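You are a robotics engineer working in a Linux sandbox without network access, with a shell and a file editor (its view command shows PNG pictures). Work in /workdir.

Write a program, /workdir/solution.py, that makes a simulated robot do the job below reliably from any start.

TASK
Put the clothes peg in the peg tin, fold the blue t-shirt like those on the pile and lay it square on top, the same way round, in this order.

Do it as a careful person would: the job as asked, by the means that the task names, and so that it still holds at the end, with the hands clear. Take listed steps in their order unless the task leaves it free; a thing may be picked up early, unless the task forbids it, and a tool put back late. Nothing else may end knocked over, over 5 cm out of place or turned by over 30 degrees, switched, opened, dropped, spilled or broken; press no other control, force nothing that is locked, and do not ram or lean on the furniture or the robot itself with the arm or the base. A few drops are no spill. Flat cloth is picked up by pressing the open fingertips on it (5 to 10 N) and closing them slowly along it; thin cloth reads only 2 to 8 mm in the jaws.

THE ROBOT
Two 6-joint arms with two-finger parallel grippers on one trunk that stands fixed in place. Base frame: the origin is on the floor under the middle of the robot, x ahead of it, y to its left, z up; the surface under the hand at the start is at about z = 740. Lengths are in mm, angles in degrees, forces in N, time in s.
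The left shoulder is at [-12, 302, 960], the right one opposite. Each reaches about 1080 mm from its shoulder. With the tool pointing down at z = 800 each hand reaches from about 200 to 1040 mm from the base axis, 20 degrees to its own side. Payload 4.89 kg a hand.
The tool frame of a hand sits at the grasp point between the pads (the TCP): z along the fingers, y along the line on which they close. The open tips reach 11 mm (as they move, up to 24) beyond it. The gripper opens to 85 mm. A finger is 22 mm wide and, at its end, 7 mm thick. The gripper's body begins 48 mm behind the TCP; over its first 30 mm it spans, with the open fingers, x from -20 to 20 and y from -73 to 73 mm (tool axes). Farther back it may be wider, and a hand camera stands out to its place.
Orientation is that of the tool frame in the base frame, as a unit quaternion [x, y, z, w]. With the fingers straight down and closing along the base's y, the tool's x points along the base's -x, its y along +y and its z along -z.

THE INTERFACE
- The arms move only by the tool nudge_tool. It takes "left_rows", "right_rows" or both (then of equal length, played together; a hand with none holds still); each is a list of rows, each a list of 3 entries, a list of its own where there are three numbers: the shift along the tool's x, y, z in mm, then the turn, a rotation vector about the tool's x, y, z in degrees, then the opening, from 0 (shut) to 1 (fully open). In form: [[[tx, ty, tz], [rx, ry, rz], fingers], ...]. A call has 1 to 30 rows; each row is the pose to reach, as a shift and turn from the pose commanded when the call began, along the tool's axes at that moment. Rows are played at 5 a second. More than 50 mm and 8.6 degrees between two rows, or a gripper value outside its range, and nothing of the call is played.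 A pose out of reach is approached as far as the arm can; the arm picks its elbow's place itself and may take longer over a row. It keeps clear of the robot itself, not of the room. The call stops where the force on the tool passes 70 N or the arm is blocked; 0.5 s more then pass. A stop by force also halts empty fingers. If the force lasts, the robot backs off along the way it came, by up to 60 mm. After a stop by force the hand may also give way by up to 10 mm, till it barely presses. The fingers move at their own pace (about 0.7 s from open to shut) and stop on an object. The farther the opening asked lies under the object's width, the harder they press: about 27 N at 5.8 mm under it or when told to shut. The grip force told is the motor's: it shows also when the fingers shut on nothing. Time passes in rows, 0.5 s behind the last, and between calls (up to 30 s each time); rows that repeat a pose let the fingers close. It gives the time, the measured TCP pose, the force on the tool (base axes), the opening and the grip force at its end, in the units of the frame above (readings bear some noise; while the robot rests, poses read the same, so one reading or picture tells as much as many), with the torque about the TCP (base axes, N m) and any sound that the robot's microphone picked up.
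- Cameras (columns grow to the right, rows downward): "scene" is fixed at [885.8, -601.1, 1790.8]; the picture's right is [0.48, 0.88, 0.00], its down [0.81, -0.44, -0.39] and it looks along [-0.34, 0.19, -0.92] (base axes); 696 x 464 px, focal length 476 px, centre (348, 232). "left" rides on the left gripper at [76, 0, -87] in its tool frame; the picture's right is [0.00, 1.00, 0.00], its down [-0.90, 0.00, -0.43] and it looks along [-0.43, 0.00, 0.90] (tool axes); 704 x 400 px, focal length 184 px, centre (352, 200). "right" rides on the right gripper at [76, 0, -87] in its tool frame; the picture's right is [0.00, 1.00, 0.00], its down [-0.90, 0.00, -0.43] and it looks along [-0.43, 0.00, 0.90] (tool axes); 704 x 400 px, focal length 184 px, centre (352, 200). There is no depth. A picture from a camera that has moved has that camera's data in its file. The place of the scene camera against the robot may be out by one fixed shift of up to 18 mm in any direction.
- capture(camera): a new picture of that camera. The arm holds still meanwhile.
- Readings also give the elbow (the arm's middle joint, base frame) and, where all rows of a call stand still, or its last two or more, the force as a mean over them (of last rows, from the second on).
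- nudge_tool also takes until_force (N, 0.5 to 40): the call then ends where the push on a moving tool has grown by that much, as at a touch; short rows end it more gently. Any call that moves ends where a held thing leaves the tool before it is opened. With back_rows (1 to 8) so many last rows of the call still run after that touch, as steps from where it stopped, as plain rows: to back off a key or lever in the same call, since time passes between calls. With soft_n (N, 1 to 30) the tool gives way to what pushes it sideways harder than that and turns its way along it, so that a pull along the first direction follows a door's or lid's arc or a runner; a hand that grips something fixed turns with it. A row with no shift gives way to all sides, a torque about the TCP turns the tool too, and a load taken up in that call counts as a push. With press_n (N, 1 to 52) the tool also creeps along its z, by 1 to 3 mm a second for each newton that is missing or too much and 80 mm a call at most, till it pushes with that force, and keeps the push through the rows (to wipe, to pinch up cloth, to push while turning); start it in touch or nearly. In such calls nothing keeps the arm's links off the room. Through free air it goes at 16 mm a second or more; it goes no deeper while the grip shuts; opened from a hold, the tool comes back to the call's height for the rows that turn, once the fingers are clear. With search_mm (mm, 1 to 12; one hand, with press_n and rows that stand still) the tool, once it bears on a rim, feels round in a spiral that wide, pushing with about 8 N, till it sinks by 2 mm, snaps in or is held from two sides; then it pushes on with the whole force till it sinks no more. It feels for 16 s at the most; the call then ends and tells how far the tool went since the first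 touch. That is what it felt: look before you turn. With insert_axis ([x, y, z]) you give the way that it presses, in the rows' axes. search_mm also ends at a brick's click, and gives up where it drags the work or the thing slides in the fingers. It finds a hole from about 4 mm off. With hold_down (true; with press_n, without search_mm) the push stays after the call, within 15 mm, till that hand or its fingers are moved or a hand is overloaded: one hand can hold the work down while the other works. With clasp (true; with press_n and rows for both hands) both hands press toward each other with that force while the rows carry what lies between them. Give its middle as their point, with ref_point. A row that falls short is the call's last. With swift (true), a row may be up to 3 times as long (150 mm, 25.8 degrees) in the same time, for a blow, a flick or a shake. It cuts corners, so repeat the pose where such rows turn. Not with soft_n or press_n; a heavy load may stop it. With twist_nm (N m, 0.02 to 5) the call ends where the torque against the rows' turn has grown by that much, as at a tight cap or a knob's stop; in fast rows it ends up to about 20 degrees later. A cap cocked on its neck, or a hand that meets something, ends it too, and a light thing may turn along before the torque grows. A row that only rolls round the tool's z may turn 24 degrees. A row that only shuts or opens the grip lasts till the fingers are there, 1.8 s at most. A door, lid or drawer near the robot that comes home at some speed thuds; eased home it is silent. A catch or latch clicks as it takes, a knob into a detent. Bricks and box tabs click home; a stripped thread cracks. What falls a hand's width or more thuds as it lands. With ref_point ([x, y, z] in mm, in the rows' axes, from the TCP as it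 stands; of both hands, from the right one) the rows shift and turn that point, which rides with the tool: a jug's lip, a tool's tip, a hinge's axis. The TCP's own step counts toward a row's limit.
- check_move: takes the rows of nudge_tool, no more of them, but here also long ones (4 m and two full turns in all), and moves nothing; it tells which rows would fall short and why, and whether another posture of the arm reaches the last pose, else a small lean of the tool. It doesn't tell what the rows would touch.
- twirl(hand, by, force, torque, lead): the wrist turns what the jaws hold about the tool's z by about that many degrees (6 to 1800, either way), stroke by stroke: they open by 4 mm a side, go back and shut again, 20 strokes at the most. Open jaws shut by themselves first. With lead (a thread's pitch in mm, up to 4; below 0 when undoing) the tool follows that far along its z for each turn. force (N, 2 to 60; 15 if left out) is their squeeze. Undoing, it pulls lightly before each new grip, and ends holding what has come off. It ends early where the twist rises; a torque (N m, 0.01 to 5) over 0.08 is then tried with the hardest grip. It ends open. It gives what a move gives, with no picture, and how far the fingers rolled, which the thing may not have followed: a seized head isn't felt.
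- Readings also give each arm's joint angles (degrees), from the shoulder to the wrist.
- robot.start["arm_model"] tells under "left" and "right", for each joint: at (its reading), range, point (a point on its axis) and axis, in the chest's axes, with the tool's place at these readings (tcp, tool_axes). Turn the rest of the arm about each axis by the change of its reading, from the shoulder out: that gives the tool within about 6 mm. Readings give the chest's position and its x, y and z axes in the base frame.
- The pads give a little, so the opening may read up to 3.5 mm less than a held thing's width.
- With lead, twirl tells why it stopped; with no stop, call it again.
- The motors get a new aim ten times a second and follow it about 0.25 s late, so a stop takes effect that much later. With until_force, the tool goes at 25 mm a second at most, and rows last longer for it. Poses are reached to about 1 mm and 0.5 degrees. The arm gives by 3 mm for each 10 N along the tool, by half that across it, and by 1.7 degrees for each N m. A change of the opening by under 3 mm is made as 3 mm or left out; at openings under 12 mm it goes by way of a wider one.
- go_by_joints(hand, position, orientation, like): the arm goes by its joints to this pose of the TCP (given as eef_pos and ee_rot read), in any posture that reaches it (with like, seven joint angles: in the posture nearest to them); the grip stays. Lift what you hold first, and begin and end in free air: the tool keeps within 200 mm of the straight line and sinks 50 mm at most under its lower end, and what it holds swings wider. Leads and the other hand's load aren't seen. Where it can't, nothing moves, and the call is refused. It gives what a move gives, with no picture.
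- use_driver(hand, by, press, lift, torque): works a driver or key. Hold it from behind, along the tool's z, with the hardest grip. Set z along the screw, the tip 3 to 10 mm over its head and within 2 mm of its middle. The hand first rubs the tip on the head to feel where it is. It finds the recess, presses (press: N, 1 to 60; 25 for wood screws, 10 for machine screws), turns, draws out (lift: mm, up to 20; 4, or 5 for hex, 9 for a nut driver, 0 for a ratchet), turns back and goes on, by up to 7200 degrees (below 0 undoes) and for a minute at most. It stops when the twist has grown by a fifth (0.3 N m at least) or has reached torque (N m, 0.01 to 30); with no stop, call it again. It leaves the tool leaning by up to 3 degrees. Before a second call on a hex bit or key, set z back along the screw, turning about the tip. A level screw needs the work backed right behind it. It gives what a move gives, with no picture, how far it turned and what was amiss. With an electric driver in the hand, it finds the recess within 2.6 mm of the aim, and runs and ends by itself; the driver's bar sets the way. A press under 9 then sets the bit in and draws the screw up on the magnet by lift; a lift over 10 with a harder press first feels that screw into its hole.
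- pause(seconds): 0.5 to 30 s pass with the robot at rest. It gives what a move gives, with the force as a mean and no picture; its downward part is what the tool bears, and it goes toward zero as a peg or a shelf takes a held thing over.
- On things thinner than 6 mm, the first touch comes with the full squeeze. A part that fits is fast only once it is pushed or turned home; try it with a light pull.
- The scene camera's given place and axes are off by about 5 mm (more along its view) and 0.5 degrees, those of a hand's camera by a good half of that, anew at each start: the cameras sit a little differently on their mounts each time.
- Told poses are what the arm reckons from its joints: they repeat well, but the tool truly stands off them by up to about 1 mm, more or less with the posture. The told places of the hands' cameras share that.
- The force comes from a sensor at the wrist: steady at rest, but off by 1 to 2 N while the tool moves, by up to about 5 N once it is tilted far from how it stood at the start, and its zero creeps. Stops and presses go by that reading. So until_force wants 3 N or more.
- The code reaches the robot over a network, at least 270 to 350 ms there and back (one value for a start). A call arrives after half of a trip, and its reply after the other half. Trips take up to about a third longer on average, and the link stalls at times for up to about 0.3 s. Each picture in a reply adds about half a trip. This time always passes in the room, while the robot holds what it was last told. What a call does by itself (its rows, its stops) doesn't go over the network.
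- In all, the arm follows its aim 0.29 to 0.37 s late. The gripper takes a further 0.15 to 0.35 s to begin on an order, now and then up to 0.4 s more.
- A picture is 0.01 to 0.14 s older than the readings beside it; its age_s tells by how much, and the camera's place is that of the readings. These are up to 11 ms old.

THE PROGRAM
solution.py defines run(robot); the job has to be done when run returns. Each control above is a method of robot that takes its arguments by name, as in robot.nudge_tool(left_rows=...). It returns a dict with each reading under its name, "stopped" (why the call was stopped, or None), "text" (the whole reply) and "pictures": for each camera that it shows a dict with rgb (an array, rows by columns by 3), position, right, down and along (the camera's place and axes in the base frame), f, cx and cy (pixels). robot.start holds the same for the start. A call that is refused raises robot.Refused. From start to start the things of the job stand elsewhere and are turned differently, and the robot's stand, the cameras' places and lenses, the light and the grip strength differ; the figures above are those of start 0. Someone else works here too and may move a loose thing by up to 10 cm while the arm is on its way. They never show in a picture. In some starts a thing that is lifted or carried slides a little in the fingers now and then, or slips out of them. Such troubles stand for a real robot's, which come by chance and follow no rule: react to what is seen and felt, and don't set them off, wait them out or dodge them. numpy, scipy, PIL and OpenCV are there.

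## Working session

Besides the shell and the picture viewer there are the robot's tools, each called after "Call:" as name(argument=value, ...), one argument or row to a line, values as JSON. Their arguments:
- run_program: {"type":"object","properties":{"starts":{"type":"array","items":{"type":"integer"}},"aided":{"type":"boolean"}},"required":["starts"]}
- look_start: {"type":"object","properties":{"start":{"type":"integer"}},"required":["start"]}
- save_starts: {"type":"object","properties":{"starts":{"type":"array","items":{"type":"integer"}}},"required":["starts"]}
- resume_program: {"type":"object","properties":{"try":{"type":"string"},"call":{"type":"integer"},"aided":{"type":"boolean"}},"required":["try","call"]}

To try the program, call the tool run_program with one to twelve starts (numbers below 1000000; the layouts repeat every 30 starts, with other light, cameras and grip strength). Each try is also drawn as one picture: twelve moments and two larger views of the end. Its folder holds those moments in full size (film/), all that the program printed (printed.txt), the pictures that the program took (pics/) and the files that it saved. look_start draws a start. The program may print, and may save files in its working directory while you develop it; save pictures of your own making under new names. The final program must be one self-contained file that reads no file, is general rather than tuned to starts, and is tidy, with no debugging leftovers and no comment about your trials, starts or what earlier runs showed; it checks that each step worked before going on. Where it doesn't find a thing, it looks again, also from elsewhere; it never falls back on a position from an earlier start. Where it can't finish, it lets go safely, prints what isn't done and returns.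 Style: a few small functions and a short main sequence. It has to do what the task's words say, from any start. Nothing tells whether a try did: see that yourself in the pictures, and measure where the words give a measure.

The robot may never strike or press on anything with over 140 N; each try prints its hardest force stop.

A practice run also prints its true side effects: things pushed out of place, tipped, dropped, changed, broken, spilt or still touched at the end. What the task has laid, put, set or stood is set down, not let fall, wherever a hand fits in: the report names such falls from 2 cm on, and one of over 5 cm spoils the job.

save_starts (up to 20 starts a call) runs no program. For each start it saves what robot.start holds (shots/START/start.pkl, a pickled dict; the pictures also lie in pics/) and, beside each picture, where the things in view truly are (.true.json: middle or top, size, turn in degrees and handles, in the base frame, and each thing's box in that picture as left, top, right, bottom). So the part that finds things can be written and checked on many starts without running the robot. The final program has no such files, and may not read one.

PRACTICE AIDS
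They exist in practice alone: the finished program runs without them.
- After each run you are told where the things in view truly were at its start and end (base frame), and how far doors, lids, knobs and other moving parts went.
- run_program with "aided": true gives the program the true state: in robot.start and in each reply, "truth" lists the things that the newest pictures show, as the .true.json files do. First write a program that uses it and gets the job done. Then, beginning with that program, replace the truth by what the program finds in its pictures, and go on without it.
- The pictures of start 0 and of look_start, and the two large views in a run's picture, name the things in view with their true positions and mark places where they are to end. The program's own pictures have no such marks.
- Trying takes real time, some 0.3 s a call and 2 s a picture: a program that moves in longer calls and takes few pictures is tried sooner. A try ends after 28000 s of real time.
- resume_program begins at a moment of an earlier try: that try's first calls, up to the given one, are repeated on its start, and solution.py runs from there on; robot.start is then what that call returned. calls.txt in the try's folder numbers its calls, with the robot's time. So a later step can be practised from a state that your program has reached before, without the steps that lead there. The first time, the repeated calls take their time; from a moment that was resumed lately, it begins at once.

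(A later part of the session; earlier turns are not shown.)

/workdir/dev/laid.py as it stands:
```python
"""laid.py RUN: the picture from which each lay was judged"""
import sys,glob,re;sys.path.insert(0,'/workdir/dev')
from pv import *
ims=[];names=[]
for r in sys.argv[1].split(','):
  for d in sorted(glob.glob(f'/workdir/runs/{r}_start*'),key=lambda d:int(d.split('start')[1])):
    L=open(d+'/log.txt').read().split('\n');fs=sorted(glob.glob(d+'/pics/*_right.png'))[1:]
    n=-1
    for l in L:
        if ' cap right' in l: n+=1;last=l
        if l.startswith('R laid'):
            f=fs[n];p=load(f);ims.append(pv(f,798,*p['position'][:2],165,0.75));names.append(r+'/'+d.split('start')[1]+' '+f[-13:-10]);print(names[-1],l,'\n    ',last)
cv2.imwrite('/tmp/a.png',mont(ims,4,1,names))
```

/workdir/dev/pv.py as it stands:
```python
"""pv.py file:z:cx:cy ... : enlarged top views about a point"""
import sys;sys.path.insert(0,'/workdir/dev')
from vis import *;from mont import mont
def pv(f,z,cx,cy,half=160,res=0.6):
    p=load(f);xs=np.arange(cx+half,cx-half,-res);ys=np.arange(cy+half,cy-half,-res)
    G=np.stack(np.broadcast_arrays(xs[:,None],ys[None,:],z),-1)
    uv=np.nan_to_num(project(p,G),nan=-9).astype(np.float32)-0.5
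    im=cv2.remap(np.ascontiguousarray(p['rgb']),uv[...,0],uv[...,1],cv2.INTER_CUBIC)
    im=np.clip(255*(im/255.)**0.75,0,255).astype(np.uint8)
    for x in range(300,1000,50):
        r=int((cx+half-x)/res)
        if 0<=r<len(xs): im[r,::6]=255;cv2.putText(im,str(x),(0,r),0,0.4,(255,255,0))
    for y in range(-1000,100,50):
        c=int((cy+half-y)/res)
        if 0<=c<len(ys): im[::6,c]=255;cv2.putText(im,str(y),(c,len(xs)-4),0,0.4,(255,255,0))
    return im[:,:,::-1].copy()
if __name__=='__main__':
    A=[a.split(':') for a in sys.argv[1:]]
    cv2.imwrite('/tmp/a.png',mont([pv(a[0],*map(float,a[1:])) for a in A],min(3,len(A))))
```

Call:
run_program(
  starts=[25,26,27,28,29,30,31,32,33,34,35,36],
  aided=true,
)

```text
start 25: the program ran to its end; ended at 1138 s after 354 calls; force stops 0; side effects: none; picture: runs/028_start25/film.png
truly, at the start (base frame, mm): clothes peg middle [514.0, -84.0, 748.0], turned -69.0 degrees; peg tin middle [704.0, -773.0, 765.0], turned -74.0 degrees; blue t-shirt middle [555.0, -389.0, 772.0], its own corners (two of the hem, then the upper outer ends) [[634.0, -385.0, 741.0], [562.0, -393.0, 741.0], [506.0, -291.0, 741.0], [610.0, -466.0, 741.0]], the middle of its top edge [470.0, -366.0, 745.0], 21% lying open; coffee jug middle [827.0, 200.0, 975.0], turned 0.0 degrees; folded t-shirt middle [490.0, -832.0, 771.0], turned -92.0 degrees; folded t-shirt middle [492.0, -834.0, 750.0], turned -93.0 degrees
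truly, at the end (base frame, mm): clothes peg middle [707.0, -772.0, 752.0], turned 1.0 degrees; peg tin middle [704.0, -773.0, 765.0], turned -74.0 degrees; blue t-shirt middle [413.0, -807.0, 788.0], its own corners (two of the hem, then the upper outer ends) [[508.0, -772.0, 794.0], [431.0, -854.0, 793.0], [479.0, -791.0, 797.0], [410.0, -818.0, 789.0]], the middle of its top edge [523.0, -818.0, 786.0], 27% lying open; folded t-shirt middle [479.0, -814.0, 771.0], turned -110.0 degrees; folded t-shirt middle [483.0, -793.0, 750.0], turned -109.0 degrees
truly, parts that move: radio tuning knob turns from 0 (shut) to 270 (open) degrees: 0 at the start, 0 to 0 on the way, 0 at the end; radio volume knob turns from 0 (shut) to 270 (open) degrees: 0 at the start, 0 to 0 on the way, 0 at the end; right buffet top drawer slides from 0 (shut) to 290 (open) mm: 0 at the start, 0 to 0 on the way, 0 at the end
Setback: stopped in row 14 (right hand): the held thing left the tool; the commanded pose is now the measured one
Setback: the shirt does not lie neatly on the pile
Setback: the shirt does not lie neatly on the pile
Setback: dev time cap
Setback: dev time cap
Setback: dev time cap
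Setback: dev time cap
Setback: dev time cap
Not done: the t-shirt does not lie neatly folded on the pile.

start 26: the program crashed; ended at 138 s after 48 calls; force stops 0; side effects: none; picture: runs/028_start26/film.png
truly, at the start (base frame, mm): clothes peg middle [511.0, -65.0, 748.0], turned -62.0 degrees; peg tin middle [717.0, -727.0, 765.0], turned -89.0 degrees; blue t-shirt middle [555.0, -389.0, 772.0], its own corners (two of the hem, then the upper outer ends) [[634.0, -385.0, 741.0], [562.0, -393.0, 741.0], [506.0, -291.0, 741.0], [610.0, -466.0, 741.0]], the middle of its top edge [470.0, -366.0, 745.0], 21% lying open; folded t-shirt middle [496.0, -813.0, 771.0], turned -91.0 degrees; folded t-shirt middle [498.0, -814.0, 750.0], turned -92.0 degrees; coffee jug middle [827.0, 200.0, 975.0], turned 0.0 degrees
truly, at the end (base frame, mm): clothes peg middle [721.0, -726.0, 752.0], turned 2.0 degrees; peg tin middle [717.0, -727.0, 765.0], turned -89.0 degrees; blue t-shirt middle [589.0, -119.0, 760.0], its own corners (two of the hem, then the upper outer ends) [[596.0, -168.0, 742.0], [650.0, -223.0, 742.0], [369.0, -100.0, 756.0], [656.0, -80.0, 741.0]], the middle of its top edge [578.0, -35.0, 742.0], 32% lying open; coffee jug middle [827.0, 200.0, 975.0], turned 0.0 degrees; tablet dish middle [690.0, 395.0, 910.0], turned 180.0 degrees
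truly, parts that move: radio tuning knob turns from 0 (shut) to 270 (open) degrees: 0 at the start, 0 to 0 on the way, 0 at the end
Traceback (most recent call last):
  File "solution.py", line 861, in run
    else: _run(robot)
          ~~~~^^^^^^^
  File "solution.py", line 821, in run
    elif persist(arms, lambda: fold_onto_pile(arms, pile), 7):
         ~~~~~~~^^^^^^^^^^^^^^^^^^^^^^^^^^^^^^^^^^^^^^^^^^^^^
  File "solution.py", line 805, in persist
    if step():
       ~~~~^^
  File "solution.py", line 821, in <lambda>
    elif persist(arms, lambda: fold_onto_pile(arms, pile), 7):
                               ~~~~~~~~~~~~~~^^^^^^^^^^^^
  File "solution.py", line 871, in fold_onto_pile
    return _fold(arms, pile)
  File "solution.py", line 773, in fold_onto_pile
    fold_first_side(arms, spread_out(arms))
                          ~~~~~~~~~~^^^^^^
  File "solution.py", line 565, in spread_out
    shirt = Shirt(find_shirt(picture))
  File "solution.py", line 244, in __init__
    self.across = left_of(self.down) * (1 if left_of(self.down) @ self.outward < 0 else -1)
                          ^^^^^^^^^
AttributeError: 'Shirt' object has no attribute 'down'

start 27: the program ran to its end; ended at 987 s after 283 calls; force stops 0; side effects: none; picture: runs/028_start27/film.png
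truly, at the start (base frame, mm): clothes peg middle [553.0, -152.0, 748.0], turned -122.0 degrees; peg tin middle [713.0, -760.0, 765.0], turned -102.0 degrees; blue t-shirt middle [561.0, -371.0, 772.0], its own corners (two of the hem, then the upper outer ends) [[482.0, -375.0, 741.0], [554.0, -367.0, 741.0], [610.0, -469.0, 741.0], [506.0, -294.0, 741.0]], the middle of its top edge [645.0, -394.0, 745.0], 20% lying open; folded t-shirt middle [489.0, -782.0, 771.0], turned -90.0 degrees; folded t-shirt middle [491.0, -782.0, 750.0], turned -91.0 degrees; coffee jug middle [827.0, 200.0, 975.0], turned 0.0 degrees
truly, at the end (base frame, mm): clothes peg middle [715.0, -760.0, 752.0], turned -180.0 degrees; peg tin middle [713.0, -760.0, 765.0], turned -102.0 degrees; blue t-shirt middle [540.0, -237.0, 746.0], its own corners (two of the hem, then the upper outer ends) [[433.0, -467.0, 745.0], [647.0, -445.0, 742.0], [717.0, -150.0, 741.0], [506.0, -135.0, 746.0]], the middle of its top edge [518.0, -50.0, 742.0], 79% lying open
truly, parts that move: radio tuning knob turns from 0 (shut) to 270 (open) degrees: 0 at the start, 0 to 0 on the way, 0 at the end; radio volume knob turns from 0 (shut) to 270 (open) degrees: 0 at the start, 0 to 0 on the way, 0 at the end
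Setback: the shirt does not lie neatly on the pile
Setback: the shirt does not lie flat
Setback: dev time cap
Setback: dev time cap
Setback: dev time cap
Setback: dev time cap
Setback: dev time cap
Not done: the t-shirt does not lie neatly folded on the pile.

start 28: the program ran to its end; ended at 451 s after 146 calls; force stops 0; side effects: none; picture: runs/028_start28/film.png
truly, at the start (base frame, mm): clothes peg middle [525.0, -88.0, 748.0], turned -58.0 degrees; peg tin middle [713.0, -767.0, 765.0], turned -74.0 degrees; blue t-shirt middle [557.0, -367.0, 774.0], its own corners (two of the hem, then the upper outer ends) [[565.0, -323.0, 741.0], [585.0, -374.0, 742.0], [568.0, -483.0, 741.0], [500.0, -327.0, 741.0]], the middle of its top edge [557.0, -396.0, 796.0], 18% lying open; folded t-shirt middle [491.0, -786.0, 771.0], turned -89.0 degrees; folded t-shirt middle [493.0, -785.0, 750.0], turned -90.0 degrees; coffee jug middle [827.0, 200.0, 975.0], turned 0.0 degrees
truly, at the end (base frame, mm): clothes peg middle [712.0, -768.0, 752.0], turned -1.0 degrees; peg tin middle [713.0, -767.0, 765.0], turned -74.0 degrees; blue t-shirt middle [420.0, -772.0, 784.0], its own corners (two of the hem, then the upper outer ends) [[516.0, -705.0, 794.0], [520.0, -825.0, 783.0], [464.0, -714.0, 798.0], [416.0, -796.0, 788.0]], the middle of its top edge [529.0, -774.0, 783.0], 25% lying open; folded t-shirt middle [502.0, -785.0, 771.0], turned -89.0 degrees; folded t-shirt middle [501.0, -785.0, 750.0], turned -90.0 degrees
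truly, parts that move: radio tuning knob turns from 0 (shut) to 270 (open) degrees: 0 at the start, 0 to 0 on the way, 0 at the end; radio volume knob turns from 0 (shut) to 270 (open) degrees: 0 at the start, 0 to 0 on the way, 0 at the end
Setback: stopped in row 7 (left hand): the held thing left the tool; the commanded pose is now the measured one
Setback: the shirt does not lie neatly on the pile
Setback: dev time cap
Setback: dev time cap
Setback: dev time cap
Setback: dev time cap
Setback: dev time cap
Not done: the t-shirt does not lie neatly folded on the pile.

start 29: the program ran to its end; ended at 545 s after 167 calls; force stops 0; side effects: none; picture: runs/028_start29/film.png
truly, at the start (base frame, mm): clothes peg middle [542.0, -148.0, 748.0], turned -102.0 degrees; peg tin middle [706.0, -761.0, 765.0], turned -108.0 degrees; blue t-shirt middle [555.0, -389.0, 772.0], its own corners (two of the hem, then the upper outer ends) [[634.0, -385.0, 741.0], [562.0, -393.0, 741.0], [506.0, -291.0, 741.0], [610.0, -466.0, 741.0]], the middle of its top edge [471.0, -366.0, 745.0], 21% lying open; coffee jug middle [827.0, 200.0, 975.0], turned 0.0 degrees; folded t-shirt middle [485.0, -775.0, 771.0], turned -89.0 degrees; folded t-shirt middle [488.0, -773.0, 750.0], turned -90.0 degrees
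truly, at the end (base frame, mm): clothes peg middle [708.0, -760.0, 752.0], turned 178.0 degrees; peg tin middle [706.0, -761.0, 765.0], turned -108.0 degrees; blue t-shirt middle [533.0, -243.0, 746.0], its own corners (two of the hem, then the upper outer ends) [[619.0, -478.0, 742.0], [484.0, -438.0, 764.0], [572.0, -130.0, 747.0], [724.0, -161.0, 741.0]], the middle of its top edge [510.0, -49.0, 743.0], 67% lying open
truly, parts that move: radio tuning knob turns from 0 (shut) to 270 (open) degrees: 0 at the start, 0 to 0 on the way, 0 at the end; radio volume knob turns from 0 (shut) to 270 (open) degrees: 0 at the start, 0 to 0 on the way, 0 at the end
Setback: the first side is not folded straight
Setback: the first side is not folded straight
Setback: dev time cap
Setback: dev time cap
Setback: dev time cap
Setback: dev time cap
Setback: dev time cap
Not done: the t-shirt does not lie neatly folded on the pile.

start 30: the program ran to its end; ended at 438 s after 145 calls; force stops 0; side effects: none; picture: runs/028_start30/film.png
truly, at the start (base frame, mm): clothes peg middle [554.0, -98.0, 748.0], turned -100.0 degrees; peg tin middle [722.0, -810.0, 765.0], turned -93.0 degrees; blue t-shirt middle [557.0, -367.0, 774.0], its own corners (two of the hem, then the upper outer ends) [[565.0, -323.0, 741.0], [585.0, -374.0, 742.0], [567.0, -483.0, 741.0], [500.0, -327.0, 741.0]], the middle of its top edge [557.0, -397.0, 796.0], 18% lying open; coffee jug middle [827.0, 200.0, 975.0], turned 0.0 degrees; folded t-shirt middle [496.0, -799.0, 771.0], turned -95.0 degrees; folded t-shirt middle [498.0, -803.0, 750.0], turned -96.0 degrees; radio tuning knob middle [949.0, 141.0, 956.0], turned to 0.0 degrees (shut 0.0, open 270.0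)
truly, at the end (base frame, mm): clothes peg middle [722.0, -811.0, 752.0], turned -178.0 degrees; peg tin middle [722.0, -810.0, 765.0], turned -93.0 degrees; blue t-shirt middle [459.0, -786.0, 793.0], its own corners (two of the hem, then the upper outer ends) [[532.0, -735.0, 796.0], [545.0, -830.0, 783.0], [518.0, -733.0, 810.0], [485.0, -810.0, 788.0]], the middle of its top edge [574.0, -781.0, 783.0], 26% lying open; folded t-shirt middle [509.0, -795.0, 771.0], turned -95.0 degrees; folded t-shirt middle [508.0, -799.0, 750.0], turned -95.0 degrees
truly, parts that move: radio tuning knob turns from 0 (shut) to 270 (open) degrees: 0 at the start, 0 to 0 on the way, 0 at the end; radio volume knob turns from 0 (shut) to 270 (open) degrees: 0 at the start, 0 to 0 on the way, 0 at the end
Setback: stopped in row 9 (right hand): the held thing left the tool; the commanded pose is now the measured one
Setback: stopped in row 11 (left hand): the held thing left the tool; the commanded pose is now the measured one
Setback: the shirt does not lie neatly on the pile
Setback: dev time cap
Setback: dev time cap
Setback: dev time cap
Setback: dev time cap
Setback: dev time cap
Not done: the t-shirt does not lie neatly folded on the pile.

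start 31: the program crashed; ended at 428 s after 130 calls; force stops 0; side effects: none; picture: runs/028_start31/film.png
truly, at the start (base frame, mm): clothes peg middle [564.0, -149.0, 748.0], turned -67.0 degrees; peg tin middle [724.0, -800.0, 765.0], turned -90.0 degrees; blue t-shirt middle [561.0, -371.0, 772.0], its own corners (two of the hem, then the upper outer ends) [[482.0, -375.0, 741.0], [554.0, -367.0, 741.0], [610.0, -469.0, 741.0], [506.0, -294.0, 741.0]], the middle of its top edge [645.0, -394.0, 745.0], 20% lying open; coffee jug middle [827.0, 200.0, 975.0], turned 0.0 degrees; folded t-shirt middle [484.0, -789.0, 771.0], turned -89.0 degrees; folded t-shirt middle [487.0, -787.0, 750.0], turned -90.0 degrees; radio tuning knob middle [949.0, 141.0, 956.0], turned to 0.0 degrees (shut 0.0, open 270.0)
truly, at the end (base frame, mm): clothes peg middle [728.0, -801.0, 752.0], turned 0.0 degrees; peg tin middle [724.0, -800.0, 765.0], turned -90.0 degrees; blue t-shirt middle [763.0, -284.0, 769.0], its own corners (two of the hem, then the upper outer ends) [[773.0, -205.0, 743.0], [801.0, -295.0, 744.0], [800.0, -235.0, 751.0], [777.0, -320.0, 776.0]], the middle of its top edge [823.0, -286.0, 745.0], 18% lying open; coffee jug middle [827.0, 200.0, 975.0], turned 0.0 degrees; tablet dish middle [690.0, 395.0, 910.0], turned 180.0 degrees
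truly, parts that move: radio tuning knob turns from 0 (shut) to 270 (open) degrees: 0 at the start, 0 to 0 on the way, 0 at the end; radio volume knob turns from 0 (shut) to 270 (open) degrees: 0 at the start, 0 to 0 on the way, 0 at the end
Setback: the shirt does not lie neatly on the pile
Traceback (most recent call last):
  File "solution.py", line 861, in run
    else: _run(robot)
          ~~~~^^^^^^^
  File "solution.py", line 821, in run
    elif persist(arms, lambda: fold_onto_pile(arms, pile), 7):
         ~~~~~~~^^^^^^^^^^^^^^^^^^^^^^^^^^^^^^^^^^^^^^^^^^^^^
  File "solution.py", line 805, in persist
    if step():
       ~~~~^^
  File "solution.py", line 821, in <lambda>
    elif persist(arms, lambda: fold_onto_pile(arms, pile), 7):
                               ~~~~~~~~~~~~~~^^^^^^^^^^^^
  File "solution.py", line 871, in fold_onto_pile
    return _fold(arms, pile)
  File "solution.py", line 773, in fold_onto_pile
    fold_first_side(arms, spread_out(arms))
                          ~~~~~~~~~~^^^^^^
  File "solution.py", line 565, in spread_out
    shirt = Shirt(find_shirt(picture))
  File "solution.py", line 244, in __init__
    self.across = left_of(self.down) * (1 if left_of(self.down) @ self.outward < 0 else -1)
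                          ^^^^^^^^^
AttributeError: 'Shirt' object has no attribute 'down'

start 32: the program ran to its end; ended at 725 s after 225 calls; force stops 0; side effects: none; picture: runs/028_start32/film.png
truly, at the start (base frame, mm): clothes peg middle [525.0, -93.0, 748.0], turned -115.0 degrees; peg tin middle [723.0, -745.0, 765.0], turned -80.0 degrees; blue t-shirt middle [555.0, -389.0, 772.0], its own corners (two of the hem, then the upper outer ends) [[634.0, -385.0, 741.0], [562.0, -393.0, 741.0], [506.0, -291.0, 741.0], [610.0, -466.0, 741.0]], the middle of its top edge [471.0, -366.0, 745.0], 21% lying open; coffee jug middle [827.0, 200.0, 975.0], turned 0.0 degrees; folded t-shirt middle [502.0, -779.0, 771.0], turned -86.0 degrees; folded t-shirt middle [507.0, -776.0, 750.0], turned -87.0 degrees
truly, at the end (base frame, mm): clothes peg middle [724.0, -744.0, 752.0], turned -180.0 degrees; peg tin middle [723.0, -745.0, 765.0], turned -80.0 degrees; blue t-shirt middle [455.0, -785.0, 791.0], its own corners (two of the hem, then the upper outer ends) [[535.0, -697.0, 787.0], [539.0, -820.0, 793.0], [492.0, -733.0, 798.0], [486.0, -829.0, 791.0]], the middle of its top edge [577.0, -779.0, 783.0], 28% lying open; folded t-shirt middle [506.0, -778.0, 771.0], turned -86.0 degrees; folded t-shirt middle [513.0, -771.0, 750.0], turned -85.0 degrees
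truly, parts that move: radio tuning knob turns from 0 (shut) to 270 (open) degrees: 0 at the start, 0 to 0 on the way, 0 at the end; radio volume knob turns from 0 (shut) to 270 (open) degrees: 0 at the start, 0 to 0 on the way, 0 at the end
Setback: the shirt's front does not show
Setback: the shirt does not lie neatly on the pile
Setback: dev time cap
Setback: dev time cap
Setback: dev time cap
Setback: dev time cap
Setback: dev time cap
Not done: the t-shirt does not lie neatly folded on the pile.

start 33: the program ran to its end; ended at 362 s after 116 calls; force stops 0; side effects: none; picture: runs/028_start33/film.png
truly, at the start (base frame, mm): clothes peg middle [548.0, -90.0, 748.0], turned -67.0 degrees; peg tin middle [717.0, -754.0, 765.0], turned -99.0 degrees; blue t-shirt middle [555.0, -389.0, 772.0], its own corners (two of the hem, then the upper outer ends) [[634.0, -385.0, 741.0], [562.0, -393.0, 741.0], [506.0, -291.0, 741.0], [610.0, -466.0, 741.0]], the middle of its top edge [470.0, -366.0, 745.0], 21% lying open; folded t-shirt middle [496.0, -839.0, 771.0], turned -86.0 degrees; folded t-shirt middle [501.0, -835.0, 750.0], turned -87.0 degrees
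truly, at the end (base frame, mm): clothes peg middle [719.0, -755.0, 752.0], turned -2.0 degrees; peg tin middle [717.0, -754.0, 765.0], turned -99.0 degrees; blue t-shirt middle [473.0, -833.0, 796.0], its own corners (two of the hem, then the upper outer ends) [[553.0, -741.0, 782.0], [556.0, -846.0, 785.0], [522.0, -765.0, 807.0], [512.0, -868.0, 797.0]], the middle of its top edge [584.0, -818.0, 783.0], 27% lying open; folded t-shirt middle [501.0, -840.0, 771.0], turned -85.0 degrees; folded t-shirt middle [505.0, -826.0, 750.0], turned -83.0 degrees; coffee jug middle [827.0, 200.0, 975.0], turned 0.0 degrees; tablet dish middle [690.0, 395.0, 910.0], turned 180.0 degrees
truly, parts that move: radio tuning knob turns from 0 (shut) to 270 (open) degrees: 0 at the start, 0 to 0 on the way, 0 at the end; radio volume knob turns from 0 (shut) to 270 (open) degrees: 0 at the start, 0 to 0 on the way, 0 at the end
Done.

start 34: the program ran to its end; ended at 476 s after 181 calls; force stops 0; side effects: boat tee on the floor; picture: runs/028_start34/film.png
truly, at the start (base frame, mm): clothes peg middle [518.0, -81.0, 748.0], turned -108.0 degrees; peg tin middle [722.0, -769.0, 765.0], turned -83.0 degrees; blue t-shirt middle [558.0, -393.0, 774.0], its own corners (two of the hem, then the upper outer ends) [[551.0, -437.0, 741.0], [531.0, -386.0, 742.0], [548.0, -278.0, 741.0], [616.0, -433.0, 741.0]], the middle of its top edge [559.0, -364.0, 796.0], 18% lying open; coffee jug middle [827.0, 200.0, 975.0], turned 0.0 degrees; radio tuning knob middle [949.0, 141.0, 956.0], turned to 0.0 degrees (shut 0.0, open 270.0)
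truly, at the end (base frame, mm): clothes peg middle [723.0, -768.0, 752.0], turned 180.0 degrees; peg tin middle [722.0, -769.0, 765.0], turned -82.0 degrees; blue t-shirt middle [174.0, -302.0, 16.0], its own corners (two of the hem, then the upper outer ends) [[328.0, -416.0, 20.0], [187.0, -440.0, 14.0], [47.0, -238.0, 15.0], [94.0, -327.0, 22.0]], the middle of its top edge [26.0, -232.0, 10.0], 38% lying open; folded t-shirt middle [500.0, -775.0, 771.0], turned -94.0 degrees; folded t-shirt middle [503.0, -782.0, 750.0], turned -93.0 degrees
truly, parts that move: radio tuning knob turns from 0 (shut) to 270 (open) degrees: 0 at the start, 0 to 0 on the way, 0 at the end; radio volume knob turns from 0 (shut) to 270 (open) degrees: 0 at the start, 0 to 0 on the way, 0 at the end
Setback: the shirt's front does not show
Setback: the shirt is not to be seen
Setback: the shirt is not to be seen
Setback: the shirt is not to be seen
Setback: the shirt is not to be seen
Setback: the shirt is not to be seen
Setback: the pile is not back in its place
Setback: dev time cap
Setback: dev time cap
Setback: dev time cap
Setback: dev time cap
Setback: dev time cap
Not done: the t-shirt does not lie neatly folded on the pile.

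start 35: the program crashed; ended at 402 s after 139 calls; force stops 0; side effects: none; picture: runs/028_start35/film.png
truly, at the start (base frame, mm): clothes peg middle [552.0, -140.0, 748.0], turned -81.0 degrees; peg tin middle [721.0, -800.0, 765.0], turned -85.0 degrees; blue t-shirt middle [561.0, -371.0, 772.0], its own corners (two of the hem, then the upper outer ends) [[482.0, -375.0, 741.0], [554.0, -367.0, 741.0], [610.0, -469.0, 741.0], [506.0, -294.0, 741.0]], the middle of its top edge [645.0, -394.0, 745.0], 20% lying open; folded t-shirt middle [498.0, -812.0, 771.0], turned -93.0 degrees; folded t-shirt middle [500.0, -815.0, 750.0], turned -94.0 degrees
truly, at the end (base frame, mm): clothes peg middle [724.0, -802.0, 752.0], turned -1.0 degrees; peg tin middle [721.0, -800.0, 765.0], turned -85.0 degrees; blue t-shirt middle [753.0, -280.0, 776.0], its own corners (two of the hem, then the upper outer ends) [[712.0, -243.0, 742.0], [772.0, -294.0, 741.0], [799.0, -252.0, 756.0], [762.0, -295.0, 786.0]], the middle of its top edge [772.0, -277.0, 764.0], 16% lying open; coffee jug middle [827.0, 200.0, 975.0], turned 0.0 degrees; tablet dish middle [690.0, 395.0, 910.0], turned 180.0 degrees
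truly, parts that move: radio tuning knob turns from 0 (shut) to 270 (open) degrees: 0 at the start, 0 to 0 on the way, 0 at the end; radio volume knob turns from 0 (shut) to 270 (open) degrees: 0 at the start, 0 to 0 on the way, 0 at the end
Setback: stopped in row 13 (right hand): the held thing left the tool; the commanded pose is now the measured one
Setback: the shirt does not lie neatly on the pile
Traceback (most recent call last):
  File "solution.py", line 861, in run
    else: _run(robot)
          ~~~~^^^^^^^
  File "solution.py", line 821, in run
    elif persist(arms, lambda: fold_onto_pile(arms, pile), 7):
         ~~~~~~~^^^^^^^^^^^^^^^^^^^^^^^^^^^^^^^^^^^^^^^^^^^^^
  File "solution.py", line 805, in persist
    if step():
       ~~~~^^
  File "solution.py", line 821, in <lambda>
    elif persist(arms, lambda: fold_onto_pile(arms, pile), 7):
                               ~~~~~~~~~~~~~~^^^^^^^^^^^^
  File "solution.py", line 871, in fold_onto_pile
    return _fold(arms, pile)
  File "solution.py", line 773, in fold_onto_pile
    fold_first_side(arms, spread_out(arms))
                          ~~~~~~~~~~^^^^^^
  File "solution.py", line 565, in spread_out
    shirt = Shirt(find_shirt(picture))
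  File "solution.py", line 244, in __init__
    self.across = left_of(self.down) * (1 if left_of(self.down) @ self.outward < 0 else -1)
                          ^^^^^^^^^
AttributeError: 'Shirt' object has no attribute 'down'

start 36: the program crashed; ended at 415 s after 130 calls; force stops 0; side effects: none; picture: runs/028_start36/film.png
truly, at the start (base frame, mm): clothes peg middle [517.0, -83.0, 748.0], turned -63.0 degrees; peg tin middle [718.0, -786.0, 765.0], turned -98.0 degrees; blue t-shirt middle [557.0, -367.0, 774.0], its own corners (two of the hem, then the upper outer ends) [[565.0, -323.0, 741.0], [585.0, -374.0, 742.0], [568.0, -483.0, 741.0], [500.0, -327.0, 741.0]], the middle of its top edge [557.0, -396.0, 796.0], 18% lying open; folded t-shirt middle [502.0, -806.0, 771.0], turned -95.0 degrees; folded t-shirt middle [504.0, -810.0, 750.0], turned -96.0 degrees; coffee jug middle [827.0, 200.0, 975.0], turned 0.0 degrees
truly, at the end (base frame, mm): clothes peg middle [719.0, -788.0, 752.0], turned -1.0 degrees; peg tin middle [718.0, -786.0, 765.0], turned -98.0 degrees; blue t-shirt middle [765.0, -283.0, 773.0], its own corners (two of the hem, then the upper outer ends) [[716.0, -242.0, 742.0], [789.0, -280.0, 749.0], [822.0, -226.0, 751.0], [783.0, -312.0, 788.0]], the middle of its top edge [798.0, -302.0, 762.0], 16% lying open; coffee jug middle [827.0, 200.0, 975.0], turned 0.0 degrees; tablet dish middle [690.0, 395.0, 910.0], turned 180.0 degrees
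truly, parts that move: radio tuning knob turns from 0 (shut) to 270 (open) degrees: 0 at the start, 0 to 0 on the way, 0 at the end; radio volume knob turns from 0 (shut) to 270 (open) degrees: 0 at the start, 0 to 0 on the way, 0 at the end
Setback: the shirt does not lie neatly on the pile
Traceback (most recent call last):
  File "solution.py", line 861, in run
    else: _run(robot)
          ~~~~^^^^^^^
  File "solution.py", line 821, in run
    elif persist(arms, lambda: fold_onto_pile(arms, pile), 7):
         ~~~~~~~^^^^^^^^^^^^^^^^^^^^^^^^^^^^^^^^^^^^^^^^^^^^^
  File "solution.py", line 805, in persist
    if step():
       ~~~~^^
  File "solution.py", line 821, in <lambda>
    elif persist(arms, lambda: fold_onto_pile(arms, pile), 7):
                               ~~~~~~~~~~~~~~^^^^^^^^^^^^
  File "solution.py", line 871, in fold_onto_pile
    return _fold(arms, pile)
  File "solution.py", line 773, in fold_onto_pile
    fold_first_side(arms, spread_out(arms))
                          ~~~~~~~~~~^^^^^^
  File "solution.py", line 565, in spread_out
    shirt = Shirt(find_shirt(picture))
  File "solution.py", line 244, in __init__
    self.across = left_of(self.down) * (1 if left_of(self.down) @ self.outward < 0 else -1)
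                          ^^^^^^^^^
AttributeError: 'Shirt' object has no attribute 'down'
```

```bash
cd /workdir; cp -r src /tmp/src_v28; python dev/laid.py 028 | cut -c1-260 | grep -v '^ '; for s in 25 26 27 28 29 30 31 32 33 34 35 36; do echo "== $s: $(grep -E '^(R |PRINT)' runs/028_start$s/log.txt | grep -v 'dev time' | awk '{ if ($1=="PRINT") printf "!%s_%s ", $3,$5; else if ($2=="set") printf "SET%s ", $3; else if ($2!="state" && $2!="sleeve") printf "%s ", $2 }')"; done
```

```text
028/25 158 R laid [-9.0, 11.0, -17.0, 27.0] [188.0, 190.0, 188.0, 184.0, 180.0, 176.0, 174.0] 2.0 -2.0 -4.0 0.0 [-8.0, -4.0] 
028/25 387 R laid [3.0, 3.0, -38.0, 31.0] [188.0, 190.0, 192.0, 192.0, 192.0, 190.0] 5.0 2.0 -8.0 12.0 [-6.0, -22.0] 
028/27 129 R laid [-8.0, 10.0, -71.0, 31.0] [190.0, 188.0, 188.0, 186.0, 178.0] 4.0 0.07 11.0 0.5 [-21.0, -54.0] 
028/28 161 R laid [10.0, -4.0, -77.0, 39.0] [192.0, 188.0, 184.0, 182.0, 176.0] 5.0 -1.44 13.0 1.0 [-9.0, -68.0] 
028/30 160 R laid [9.0, -4.0, -34.0, 33.0] [188.0, 192.0, 186.0, 182.0, 176.0, 174.0, 168.0] 4.0 4.0 4.0 6.0 [-2.0, -32.0] 
028/31 140 R laid [2.0, 6.0, -62.0, 30.0] [189.0, 197.0, 189.0, 187.0, 181.0] 7.0 2.0 29.0 -0.5 [-29.0, -58.0] 
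028/32 251 R laid [5.0, 6.0, -29.0, 27.0] [188.0, 198.0, 194.0, 188.0, 182.0, 176.0, 167.0] 12.0 3.0 23.0 -2.0 [-18.0, -21.0] 
028/33 139 R laid [14.0, -14.0, -17.0, 18.0] [183.0, 182.0, 181.0, 176.0, 173.0, 170.0, 161.0] 3.0 4.0 12.0 4.0 [-1.0, -6.0] 
028/33 148 R laid [10.0, -14.0, -20.0, 18.0] [179.0, 178.0, 177.0, 175.0, 171.0, 168.0, 159.0] 4.0 4.0 11.0 4.0 [-2.0, -7.0] 
028/35 147 R laid [-7.0, 11.0, -46.0, 28.0] [186.0, 192.0, 188.0, 182.0, 178.0, 170.0] 5.0 -0.09 7.0 2.0 [-20.0, -25.0] 
028/36 139 R laid [5.0, -13.0, -49.0, 39.0] [178.0, 176.0, 170.0, 170.0, 168.0, 164.0] 2.0 4.0 8.0 6.0 [-6.0, -42.0] 
== 25: !stopped_row SET[4.0, shake shake hold first strip packet laid !the_does SET[4.0, back shake hold shake shake shake shake shake hold shake hold first strip packet laid !the_does back !done:_t-shirt 
== 26: SET[6.0, shake hold 
== 27: SET[6.0, shake hold hold first strip packet laid !the_does SET[4.0, back shake hold hold hold hold shake hold hold hold hold shake hold hold hold !the_does !done:_t-shirt 
== 28: SET[6.0, shake shake !stopped_row SET[4.0, shake hold first strip packet laid !the_does back !done:_t-shirt 
== 29: SET[4.0, shake hold shake hold first !the_side SET[6.0, shake hold hold hold hold first !the_side !done:_t-shirt 
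== 30: !stopped_row SET[6.0, shake !stopped_row SET[6.0, shake hold first strip packet laid !the_does back !done:_t-shirt 
== 31: SET[4.0, shake hold hold hold first strip packet laid !the_does SET[4.0, back 
== 32: SET[4.0, shake hold hold first strip packet !the_front SET[4.0, back shake shake hold first strip packet laid !the_does back !done:_t-shirt 
== 33: SET[6.0, shake shake hold first strip packet laid back laid !_ 
== 34: SET[6.0, shake hold hold first strip packet !the_front SET[4.0, !the_is !the_is !the_is !the_is !the_is !the_is back !done:_t-shirt 
== 35: !stopped_row SET[6.0, shake hold hold first strip packet laid !the_does SET[4.0, back 
== 36: SET[4.0, shake hold hold hold first strip packet laid !the_does SET[4.0, back 
```

View /tmp/a.png

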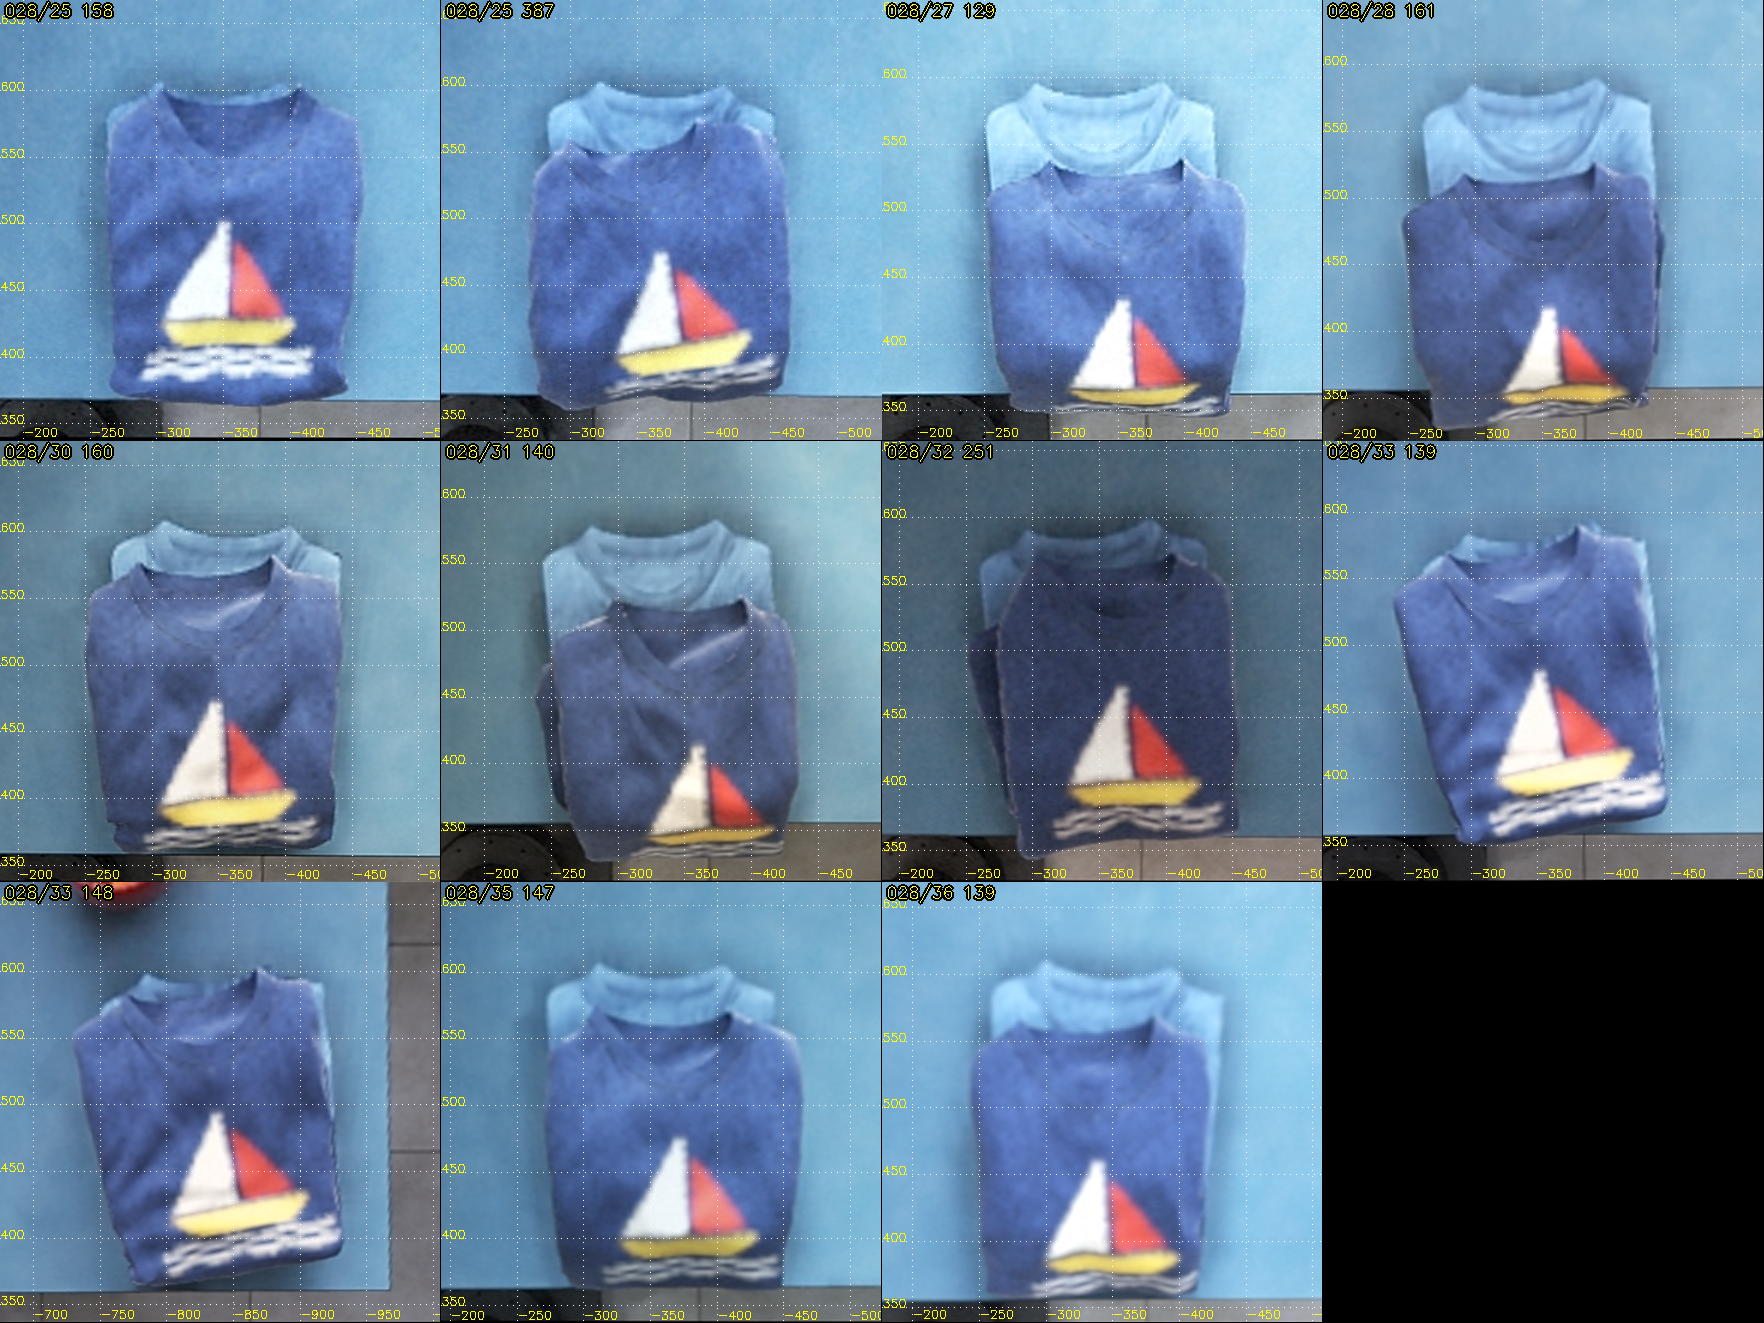

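```bash
cd /workdir; for s in 25 27 28 33 34; do echo == $s; grep -E 'lay_on_pile|R packet|R set|R laid' runs/028_start$s/log.txt | head -9 | cut -c1-210; grep -B1 'R laid' runs/028_start$s/log.txt | head -1 | cut -c1-250;  grep -B1 -m1 'pinch<lay_on' runs/028_start$s/log.txt | head -1 | cut -c1-100; done; ls runs/028_start34/film runs/028_start34/pics | head -30
```

```text
== 25
R set [4.0, 15.0, 36.0] 0.65
R packet 208.0 [196.0, 190.0, 186.0, 186.0, 184.0, 186.0] -91.0
#116 [1808 t=341] pinch<lay_on_pile l [596, -192, 775, 2, -17, -1] F[0, 0, 1] g55.2/0 r [481, -196, 774, 2, 25, 1] F[0, 0, 0] g55.2/0 gap40/98 
#117 [1894 t=349] pinch<lay_on_pile l [595, -193, 774, 2, -17, -1] F[1, 0, 7] g6.8/22 r [484, -196, 773, 2, 25, 1] F[0, 0, 6] g6.4/26 gap36/99 
#118 [1948 t=355] carry<lay_on_pile l [639, -290, 1047, 90, 2, -24] F[1, 0, 1] g6.0/19 r [640, -402, 1048, 90, 0, 29] F[0, -1, -1] g6.0/24 gap56/164 
#119 [1991 t=360] carry<lay_on_pile l [423, -290, 825, 90, 0, -24] F[1, 0, 3] g6.4/19 r [422, -405, 824, 90, 0, 29] F[1, -2, 1] g6.0/25 gap59/143 
#120 [2003 t=361] let_go<lay_on_pile l [424, -290, 824, 90, 0, -24] F[1, 0, 2] g17.2/0 r [422, -405, 824, 90, 0, 29] F[1, -2, 0] g17.2/0 gap58/142 
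#121 [2024 t=364] let_go<lay_on_pile l [378, -291, 994, 90, 0, -24] F[1, 0, 1] g17.2/0 r [377, -404, 994, 90, 0, 29] F[0, -1, -1] g17.2/0 gap56/287 
R laid [-9.0, 11.0, -17.0, 27.0] [188.0, 190.0, 188.0, 184.0, 180.0, 176.0, 174.0] 2.0 -2.0 -4.0 0.0 [-8.0, -4.0]
#124 cap right (496, -349, -91) (497, -348, -91) [[551, -310, 791], [546, -399, 791], [507, -342, 791], [496, -397, 799]] [585.0, -357.0, 783.0] 0.29 815.0 [[367, -446, 798], [573, -456, 781], [572, -269, 787], [371, -268, 807]]
#115 cap right (496, -349, -91) (497, -348, -91) [[555, -19, 769], [511, -12, 749], [543, -80, 757],
== 27
R set [6.0, 15.0, 22.0] 0.65
R packet 213.0 [186.0, 186.0, 186.0, 186.0, 182.0, 180.0] -92.0
#90 [1385 t=307] pinch<lay_on_pile l [595, -186, 774, -2, -17, 0] F[-1, 0, 1] g55.2/0 r [456, -179, 773, -2, 10, 0] F[1, 0, 0] g55.2/0 gap38/99 
#91 [1454 t=312] pinch<lay_on_pile l [594, -186, 773, -2, -17, 1] F[0, 0, 8] g7.5/35 r [457, -179, 772, -2, 10, 0] F[2, -1, 8] g7.5/23 gap37/99 
#92 [1522 t=318] carry<lay_on_pile l [625, -266, 1048, 91, 0, -23] F[0, -1, 0] g6.9/32 r [628, -406, 1047, 91, 0, 16] F[0, 0, -1] g7.2/22 gap62/159 
#93 [1578 t=324] carry<lay_on_pile l [412, -270, 823, 91, 0, -23] F[1, 0, 1] g6.9/32 r [415, -408, 823, 91, 0, 16] F[0, -1, 1] g7.2/21 gap61/145 
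#94 [1599 t=326] let_go<lay_on_pile l [412, -270, 823, 91, 0, -23] F[0, 0, 0] g16.8/0 r [415, -408, 823, 91, 0, 16] F[0, -1, 0] g17.1/0 gap61/145 
#95 [1630 t=329] let_go<lay_on_pile l [366, -271, 993, 91, 0, -23] F[0, 0, -1] g16.8/0 r [370, -409, 992, 91, 0, 16] F[1, -1, 0] g17.1/0 gap61/290 
R laid [-8.0, 10.0, -71.0, 31.0] [190.0, 188.0, 188.0, 186.0, 178.0] 4.0 0.07 11.0 0.5 [-21.0, -54.0]
#98 cap right (489, -339, -89) (493, -337, -89) [[503, -301, 791], [507, -384, 785], [460, -306, 806], [426, -375, 795]] [523.0, -346.0, 783.0] 0.25 814.0 [[330, -443, 756], [517, -435, 793], [509, -254, 800], [335, -266, 745]]
#89 cap right (489, -339, -89) (493, -337, -89) [[559, 11, 745], [492, 9, 751], [568, -80, 745], [50
== 28
R set [6.0, 15.0, 22.0] 0.65
R set [4.0, 15.0, 36.0] 0.65
R packet 217.0 [180.0, 182.0, 184.0, 182.0, 182.0, 182.0] -88.0
#118 [1985 t=374] pinch<lay_on_pile l [571, -186, 773, 6, -17, -2] F[0, -1, 1] g55.5/0 r [459, -197, 774, 6, 25, 3] F[0, 1, 0] g55.1/0 gap37/90 
#119 [2037 t=378] pinch<lay_on_pile l [570, -186, 773, 6, -17, -2] F[-1, 0, 8] g8.9/22 r [462, -197, 773, 6, 25, 3] F[-1, 1, 8] g8.1/21 gap34/90 
#120 [2089 t=385] carry<lay_on_pile l [618, -287, 1047, 94, 1, -21] F[0, 1, -1] g7.8/21 r [623, -398, 1047, 94, -2, 29] F[0, 0, -1] g7.8/20 gap50/181 
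#121 [2134 t=390] carry<lay_on_pile l [402, -298, 825, 94, 1, -21] F[0, 1, 3] g7.8/21 r [409, -408, 824, 94, -1, 29] F[0, 1, 1] g7.8/20 gap50/168 
#122 [2150 t=391] let_go<lay_on_pile l [402, -298, 824, 94, 1, -21] F[0, 1, 1] g16.6/0 r [409, -408, 823, 94, -1, 29] F[0, 1, 1] g17.8/0 gap49/168 
#123 [2171 t=394] let_go<lay_on_pile l [356, -300, 993, 94, 1, -21] F[0, 1, 0] g16.6/0 r [362, -411, 993, 94, -1, 29] F[0, 0, 0] g17.8/0 gap50/307 
#126 cap right (485, -350, -87) (488, -346, -87) [[500, -271, 796], [505, -390, 783], [447, -281, 798], [401, -363, 788]] [514.0, -338.0, 783.0] 0.25 815.0 [[334, -434, 764], [515, -427, 797], [494, -252, 789], [317, -260, 756]]
#117 cap right (485, -350, -87) (488, -346, -87) [[548, 17, 743], [479, -11, 755], [574, -85, 754], 
== 33
R set [6.0, 15.0, 22.0] 0.65
R packet 202.0 [178.0, 178.0, 178.0, 176.0, 174.0, 174.0] -91.0
#100 [1441 t=309] pinch<lay_on_pile l [580, -197, 773, 4, -17, -1] F[-1, -1, 2] g55.2/1 r [447, -204, 773, 3, 17, 1] F[0, 1, 0] g55.2/0 gap45/99 
#101 [1488 t=314] pinch<lay_on_pile l [580, -197, 774, 4, -17, -1] F[0, 1, 8] g7.7/20 r [448, -204, 772, 3, 17, 1] F[0, 1, 8] g7.7/14 gap44/100 
#102 [1558 t=320] carry<lay_on_pile l [615, -275, 1048, 97, 2, -23] F[-1, 1, 0] g6.7/18 r [632, -405, 1048, 96, -3, 23] F[0, 1, -1] g7.2/13 gap63/172 
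#103 [1611 t=325] carry<lay_on_pile l [402, -299, 824, 96, 3, -23] F[-1, 0, 3] g6.7/18 r [418, -431, 823, 96, -2, 23] F[0, 1, 0] g7.2/13 gap66/167 
#104 [1638 t=327] let_go<lay_on_pile l [402, -298, 823, 96, 3, -23] F[-1, 0, 1] g16.8/0 r [418, -431, 822, 95, -2, 23] F[0, 1, 0] g17.3/0 gap66/167 
#105 [1657 t=330] let_go<lay_on_pile l [356, -303, 993, 96, 3, -23] F[-1, 0, 0] g16.8/0 r [372, -436, 992, 95, -2, 23] F[0, 1, 0] g17.3/0 gap66/305 
R laid [14.0, -14.0, -17.0, 18.0] [183.0, 182.0, 181.0, 176.0, 173.0, 170.0, 161.0] 3.0 4.0 12.0 4.0 [-1.0, -6.0]
#108 cap right (488, -354, -84) (492, -347, -84) [[537, -255, 781], [544, -359, 785], [508, -278, 807], [499, -382, 797]] [570.0, -330.0, 783.0] 0.27 816.0 [[376, -443, 788], [583, -419, 790], [538, -240, 800], [353, -293, 798]]
#99 cap right (488, -354, -84) (492, -347, -84) [[556, -41, 768], [500, -24, 755], [581, -81, 745], 
== 34
R set [6.0, 15.0, 22.0] 0.65
R packet 215.0 [178.0, 178.0, 180.0, 180.0, 179.0, 178.0] -97.0
#90 [1196 t=277] pinch<lay_on_pile l [581, -188, 775, -2, -17, 0] F[1, 0, 0] g55.3/0 r [446, -181, 774, -3, 17, -1] F[0, 1, -1] g55.3/0 gap48/101 
#91 [1242 t=281] pinch<lay_on_pile l [580, -188, 775, -2, -17, 0] F[0, 0, 8] g8.3/25 r [447, -181, 771, -3, 17, 0] F[1, 1, 8] g8.3/24 gap45/100 
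#92 [1305 t=287] carry<lay_on_pile l [635, -272, 1047, 90, -1, -23] F[0, 0, -1] g8.0/23 r [633, -407, 1048, 90, 0, 23] F[1, 2, -1] g7.7/22 gap67/157 
#93 [1349 t=292] carry<lay_on_pile l [420, -271, 823, 90, 0, -23] F[0, 0, 2] g8.0/22 r [419, -405, 823, 90, 0, 23] F[1, 2, 0] g7.7/22 gap67/141 
#94 [1364 t=294] let_go<lay_on_pile l [420, -271, 822, 90, 0, -23] F[0, 1, 0] g17.2/1 r [418, -406, 823, 90, 0, 23] F[1, 1, -1] g16.8/1 gap68/140 
#95 [1388 t=297] let_go<lay_on_pile l [374, -271, 993, 90, 0, -23] F[0, 1, -1] g16.8/0 r [372, -405, 992, 90, 0, 23] F[1, 1, -1] g16.8/0 gap66/288 
R set [4.0, 15.0, 36.0] 0.65
#89 cap right (498, -340, -91) (500, -338, -91) [[567, -11, 763], [501, -15, 761], [592, -63, 749], 
runs/028_start34/film:
00_0s.png
01_21s.png
02_50s.png
03_74s.png
04_102s.png
05_133s.png
06_183s.png
07_216s.png
08_277s.png
09_328s.png
10_414s.png
11_476s.png

runs/028_start34/pics:
000_left.json
000_left.png
000_right.json
000_right.png
000_scene.json
000_scene.png
002_right.json
002_right.png
005_right.json
005_right.png
007_right.json
007_right.png
009_right.json
009_right.png
011_right.json
```

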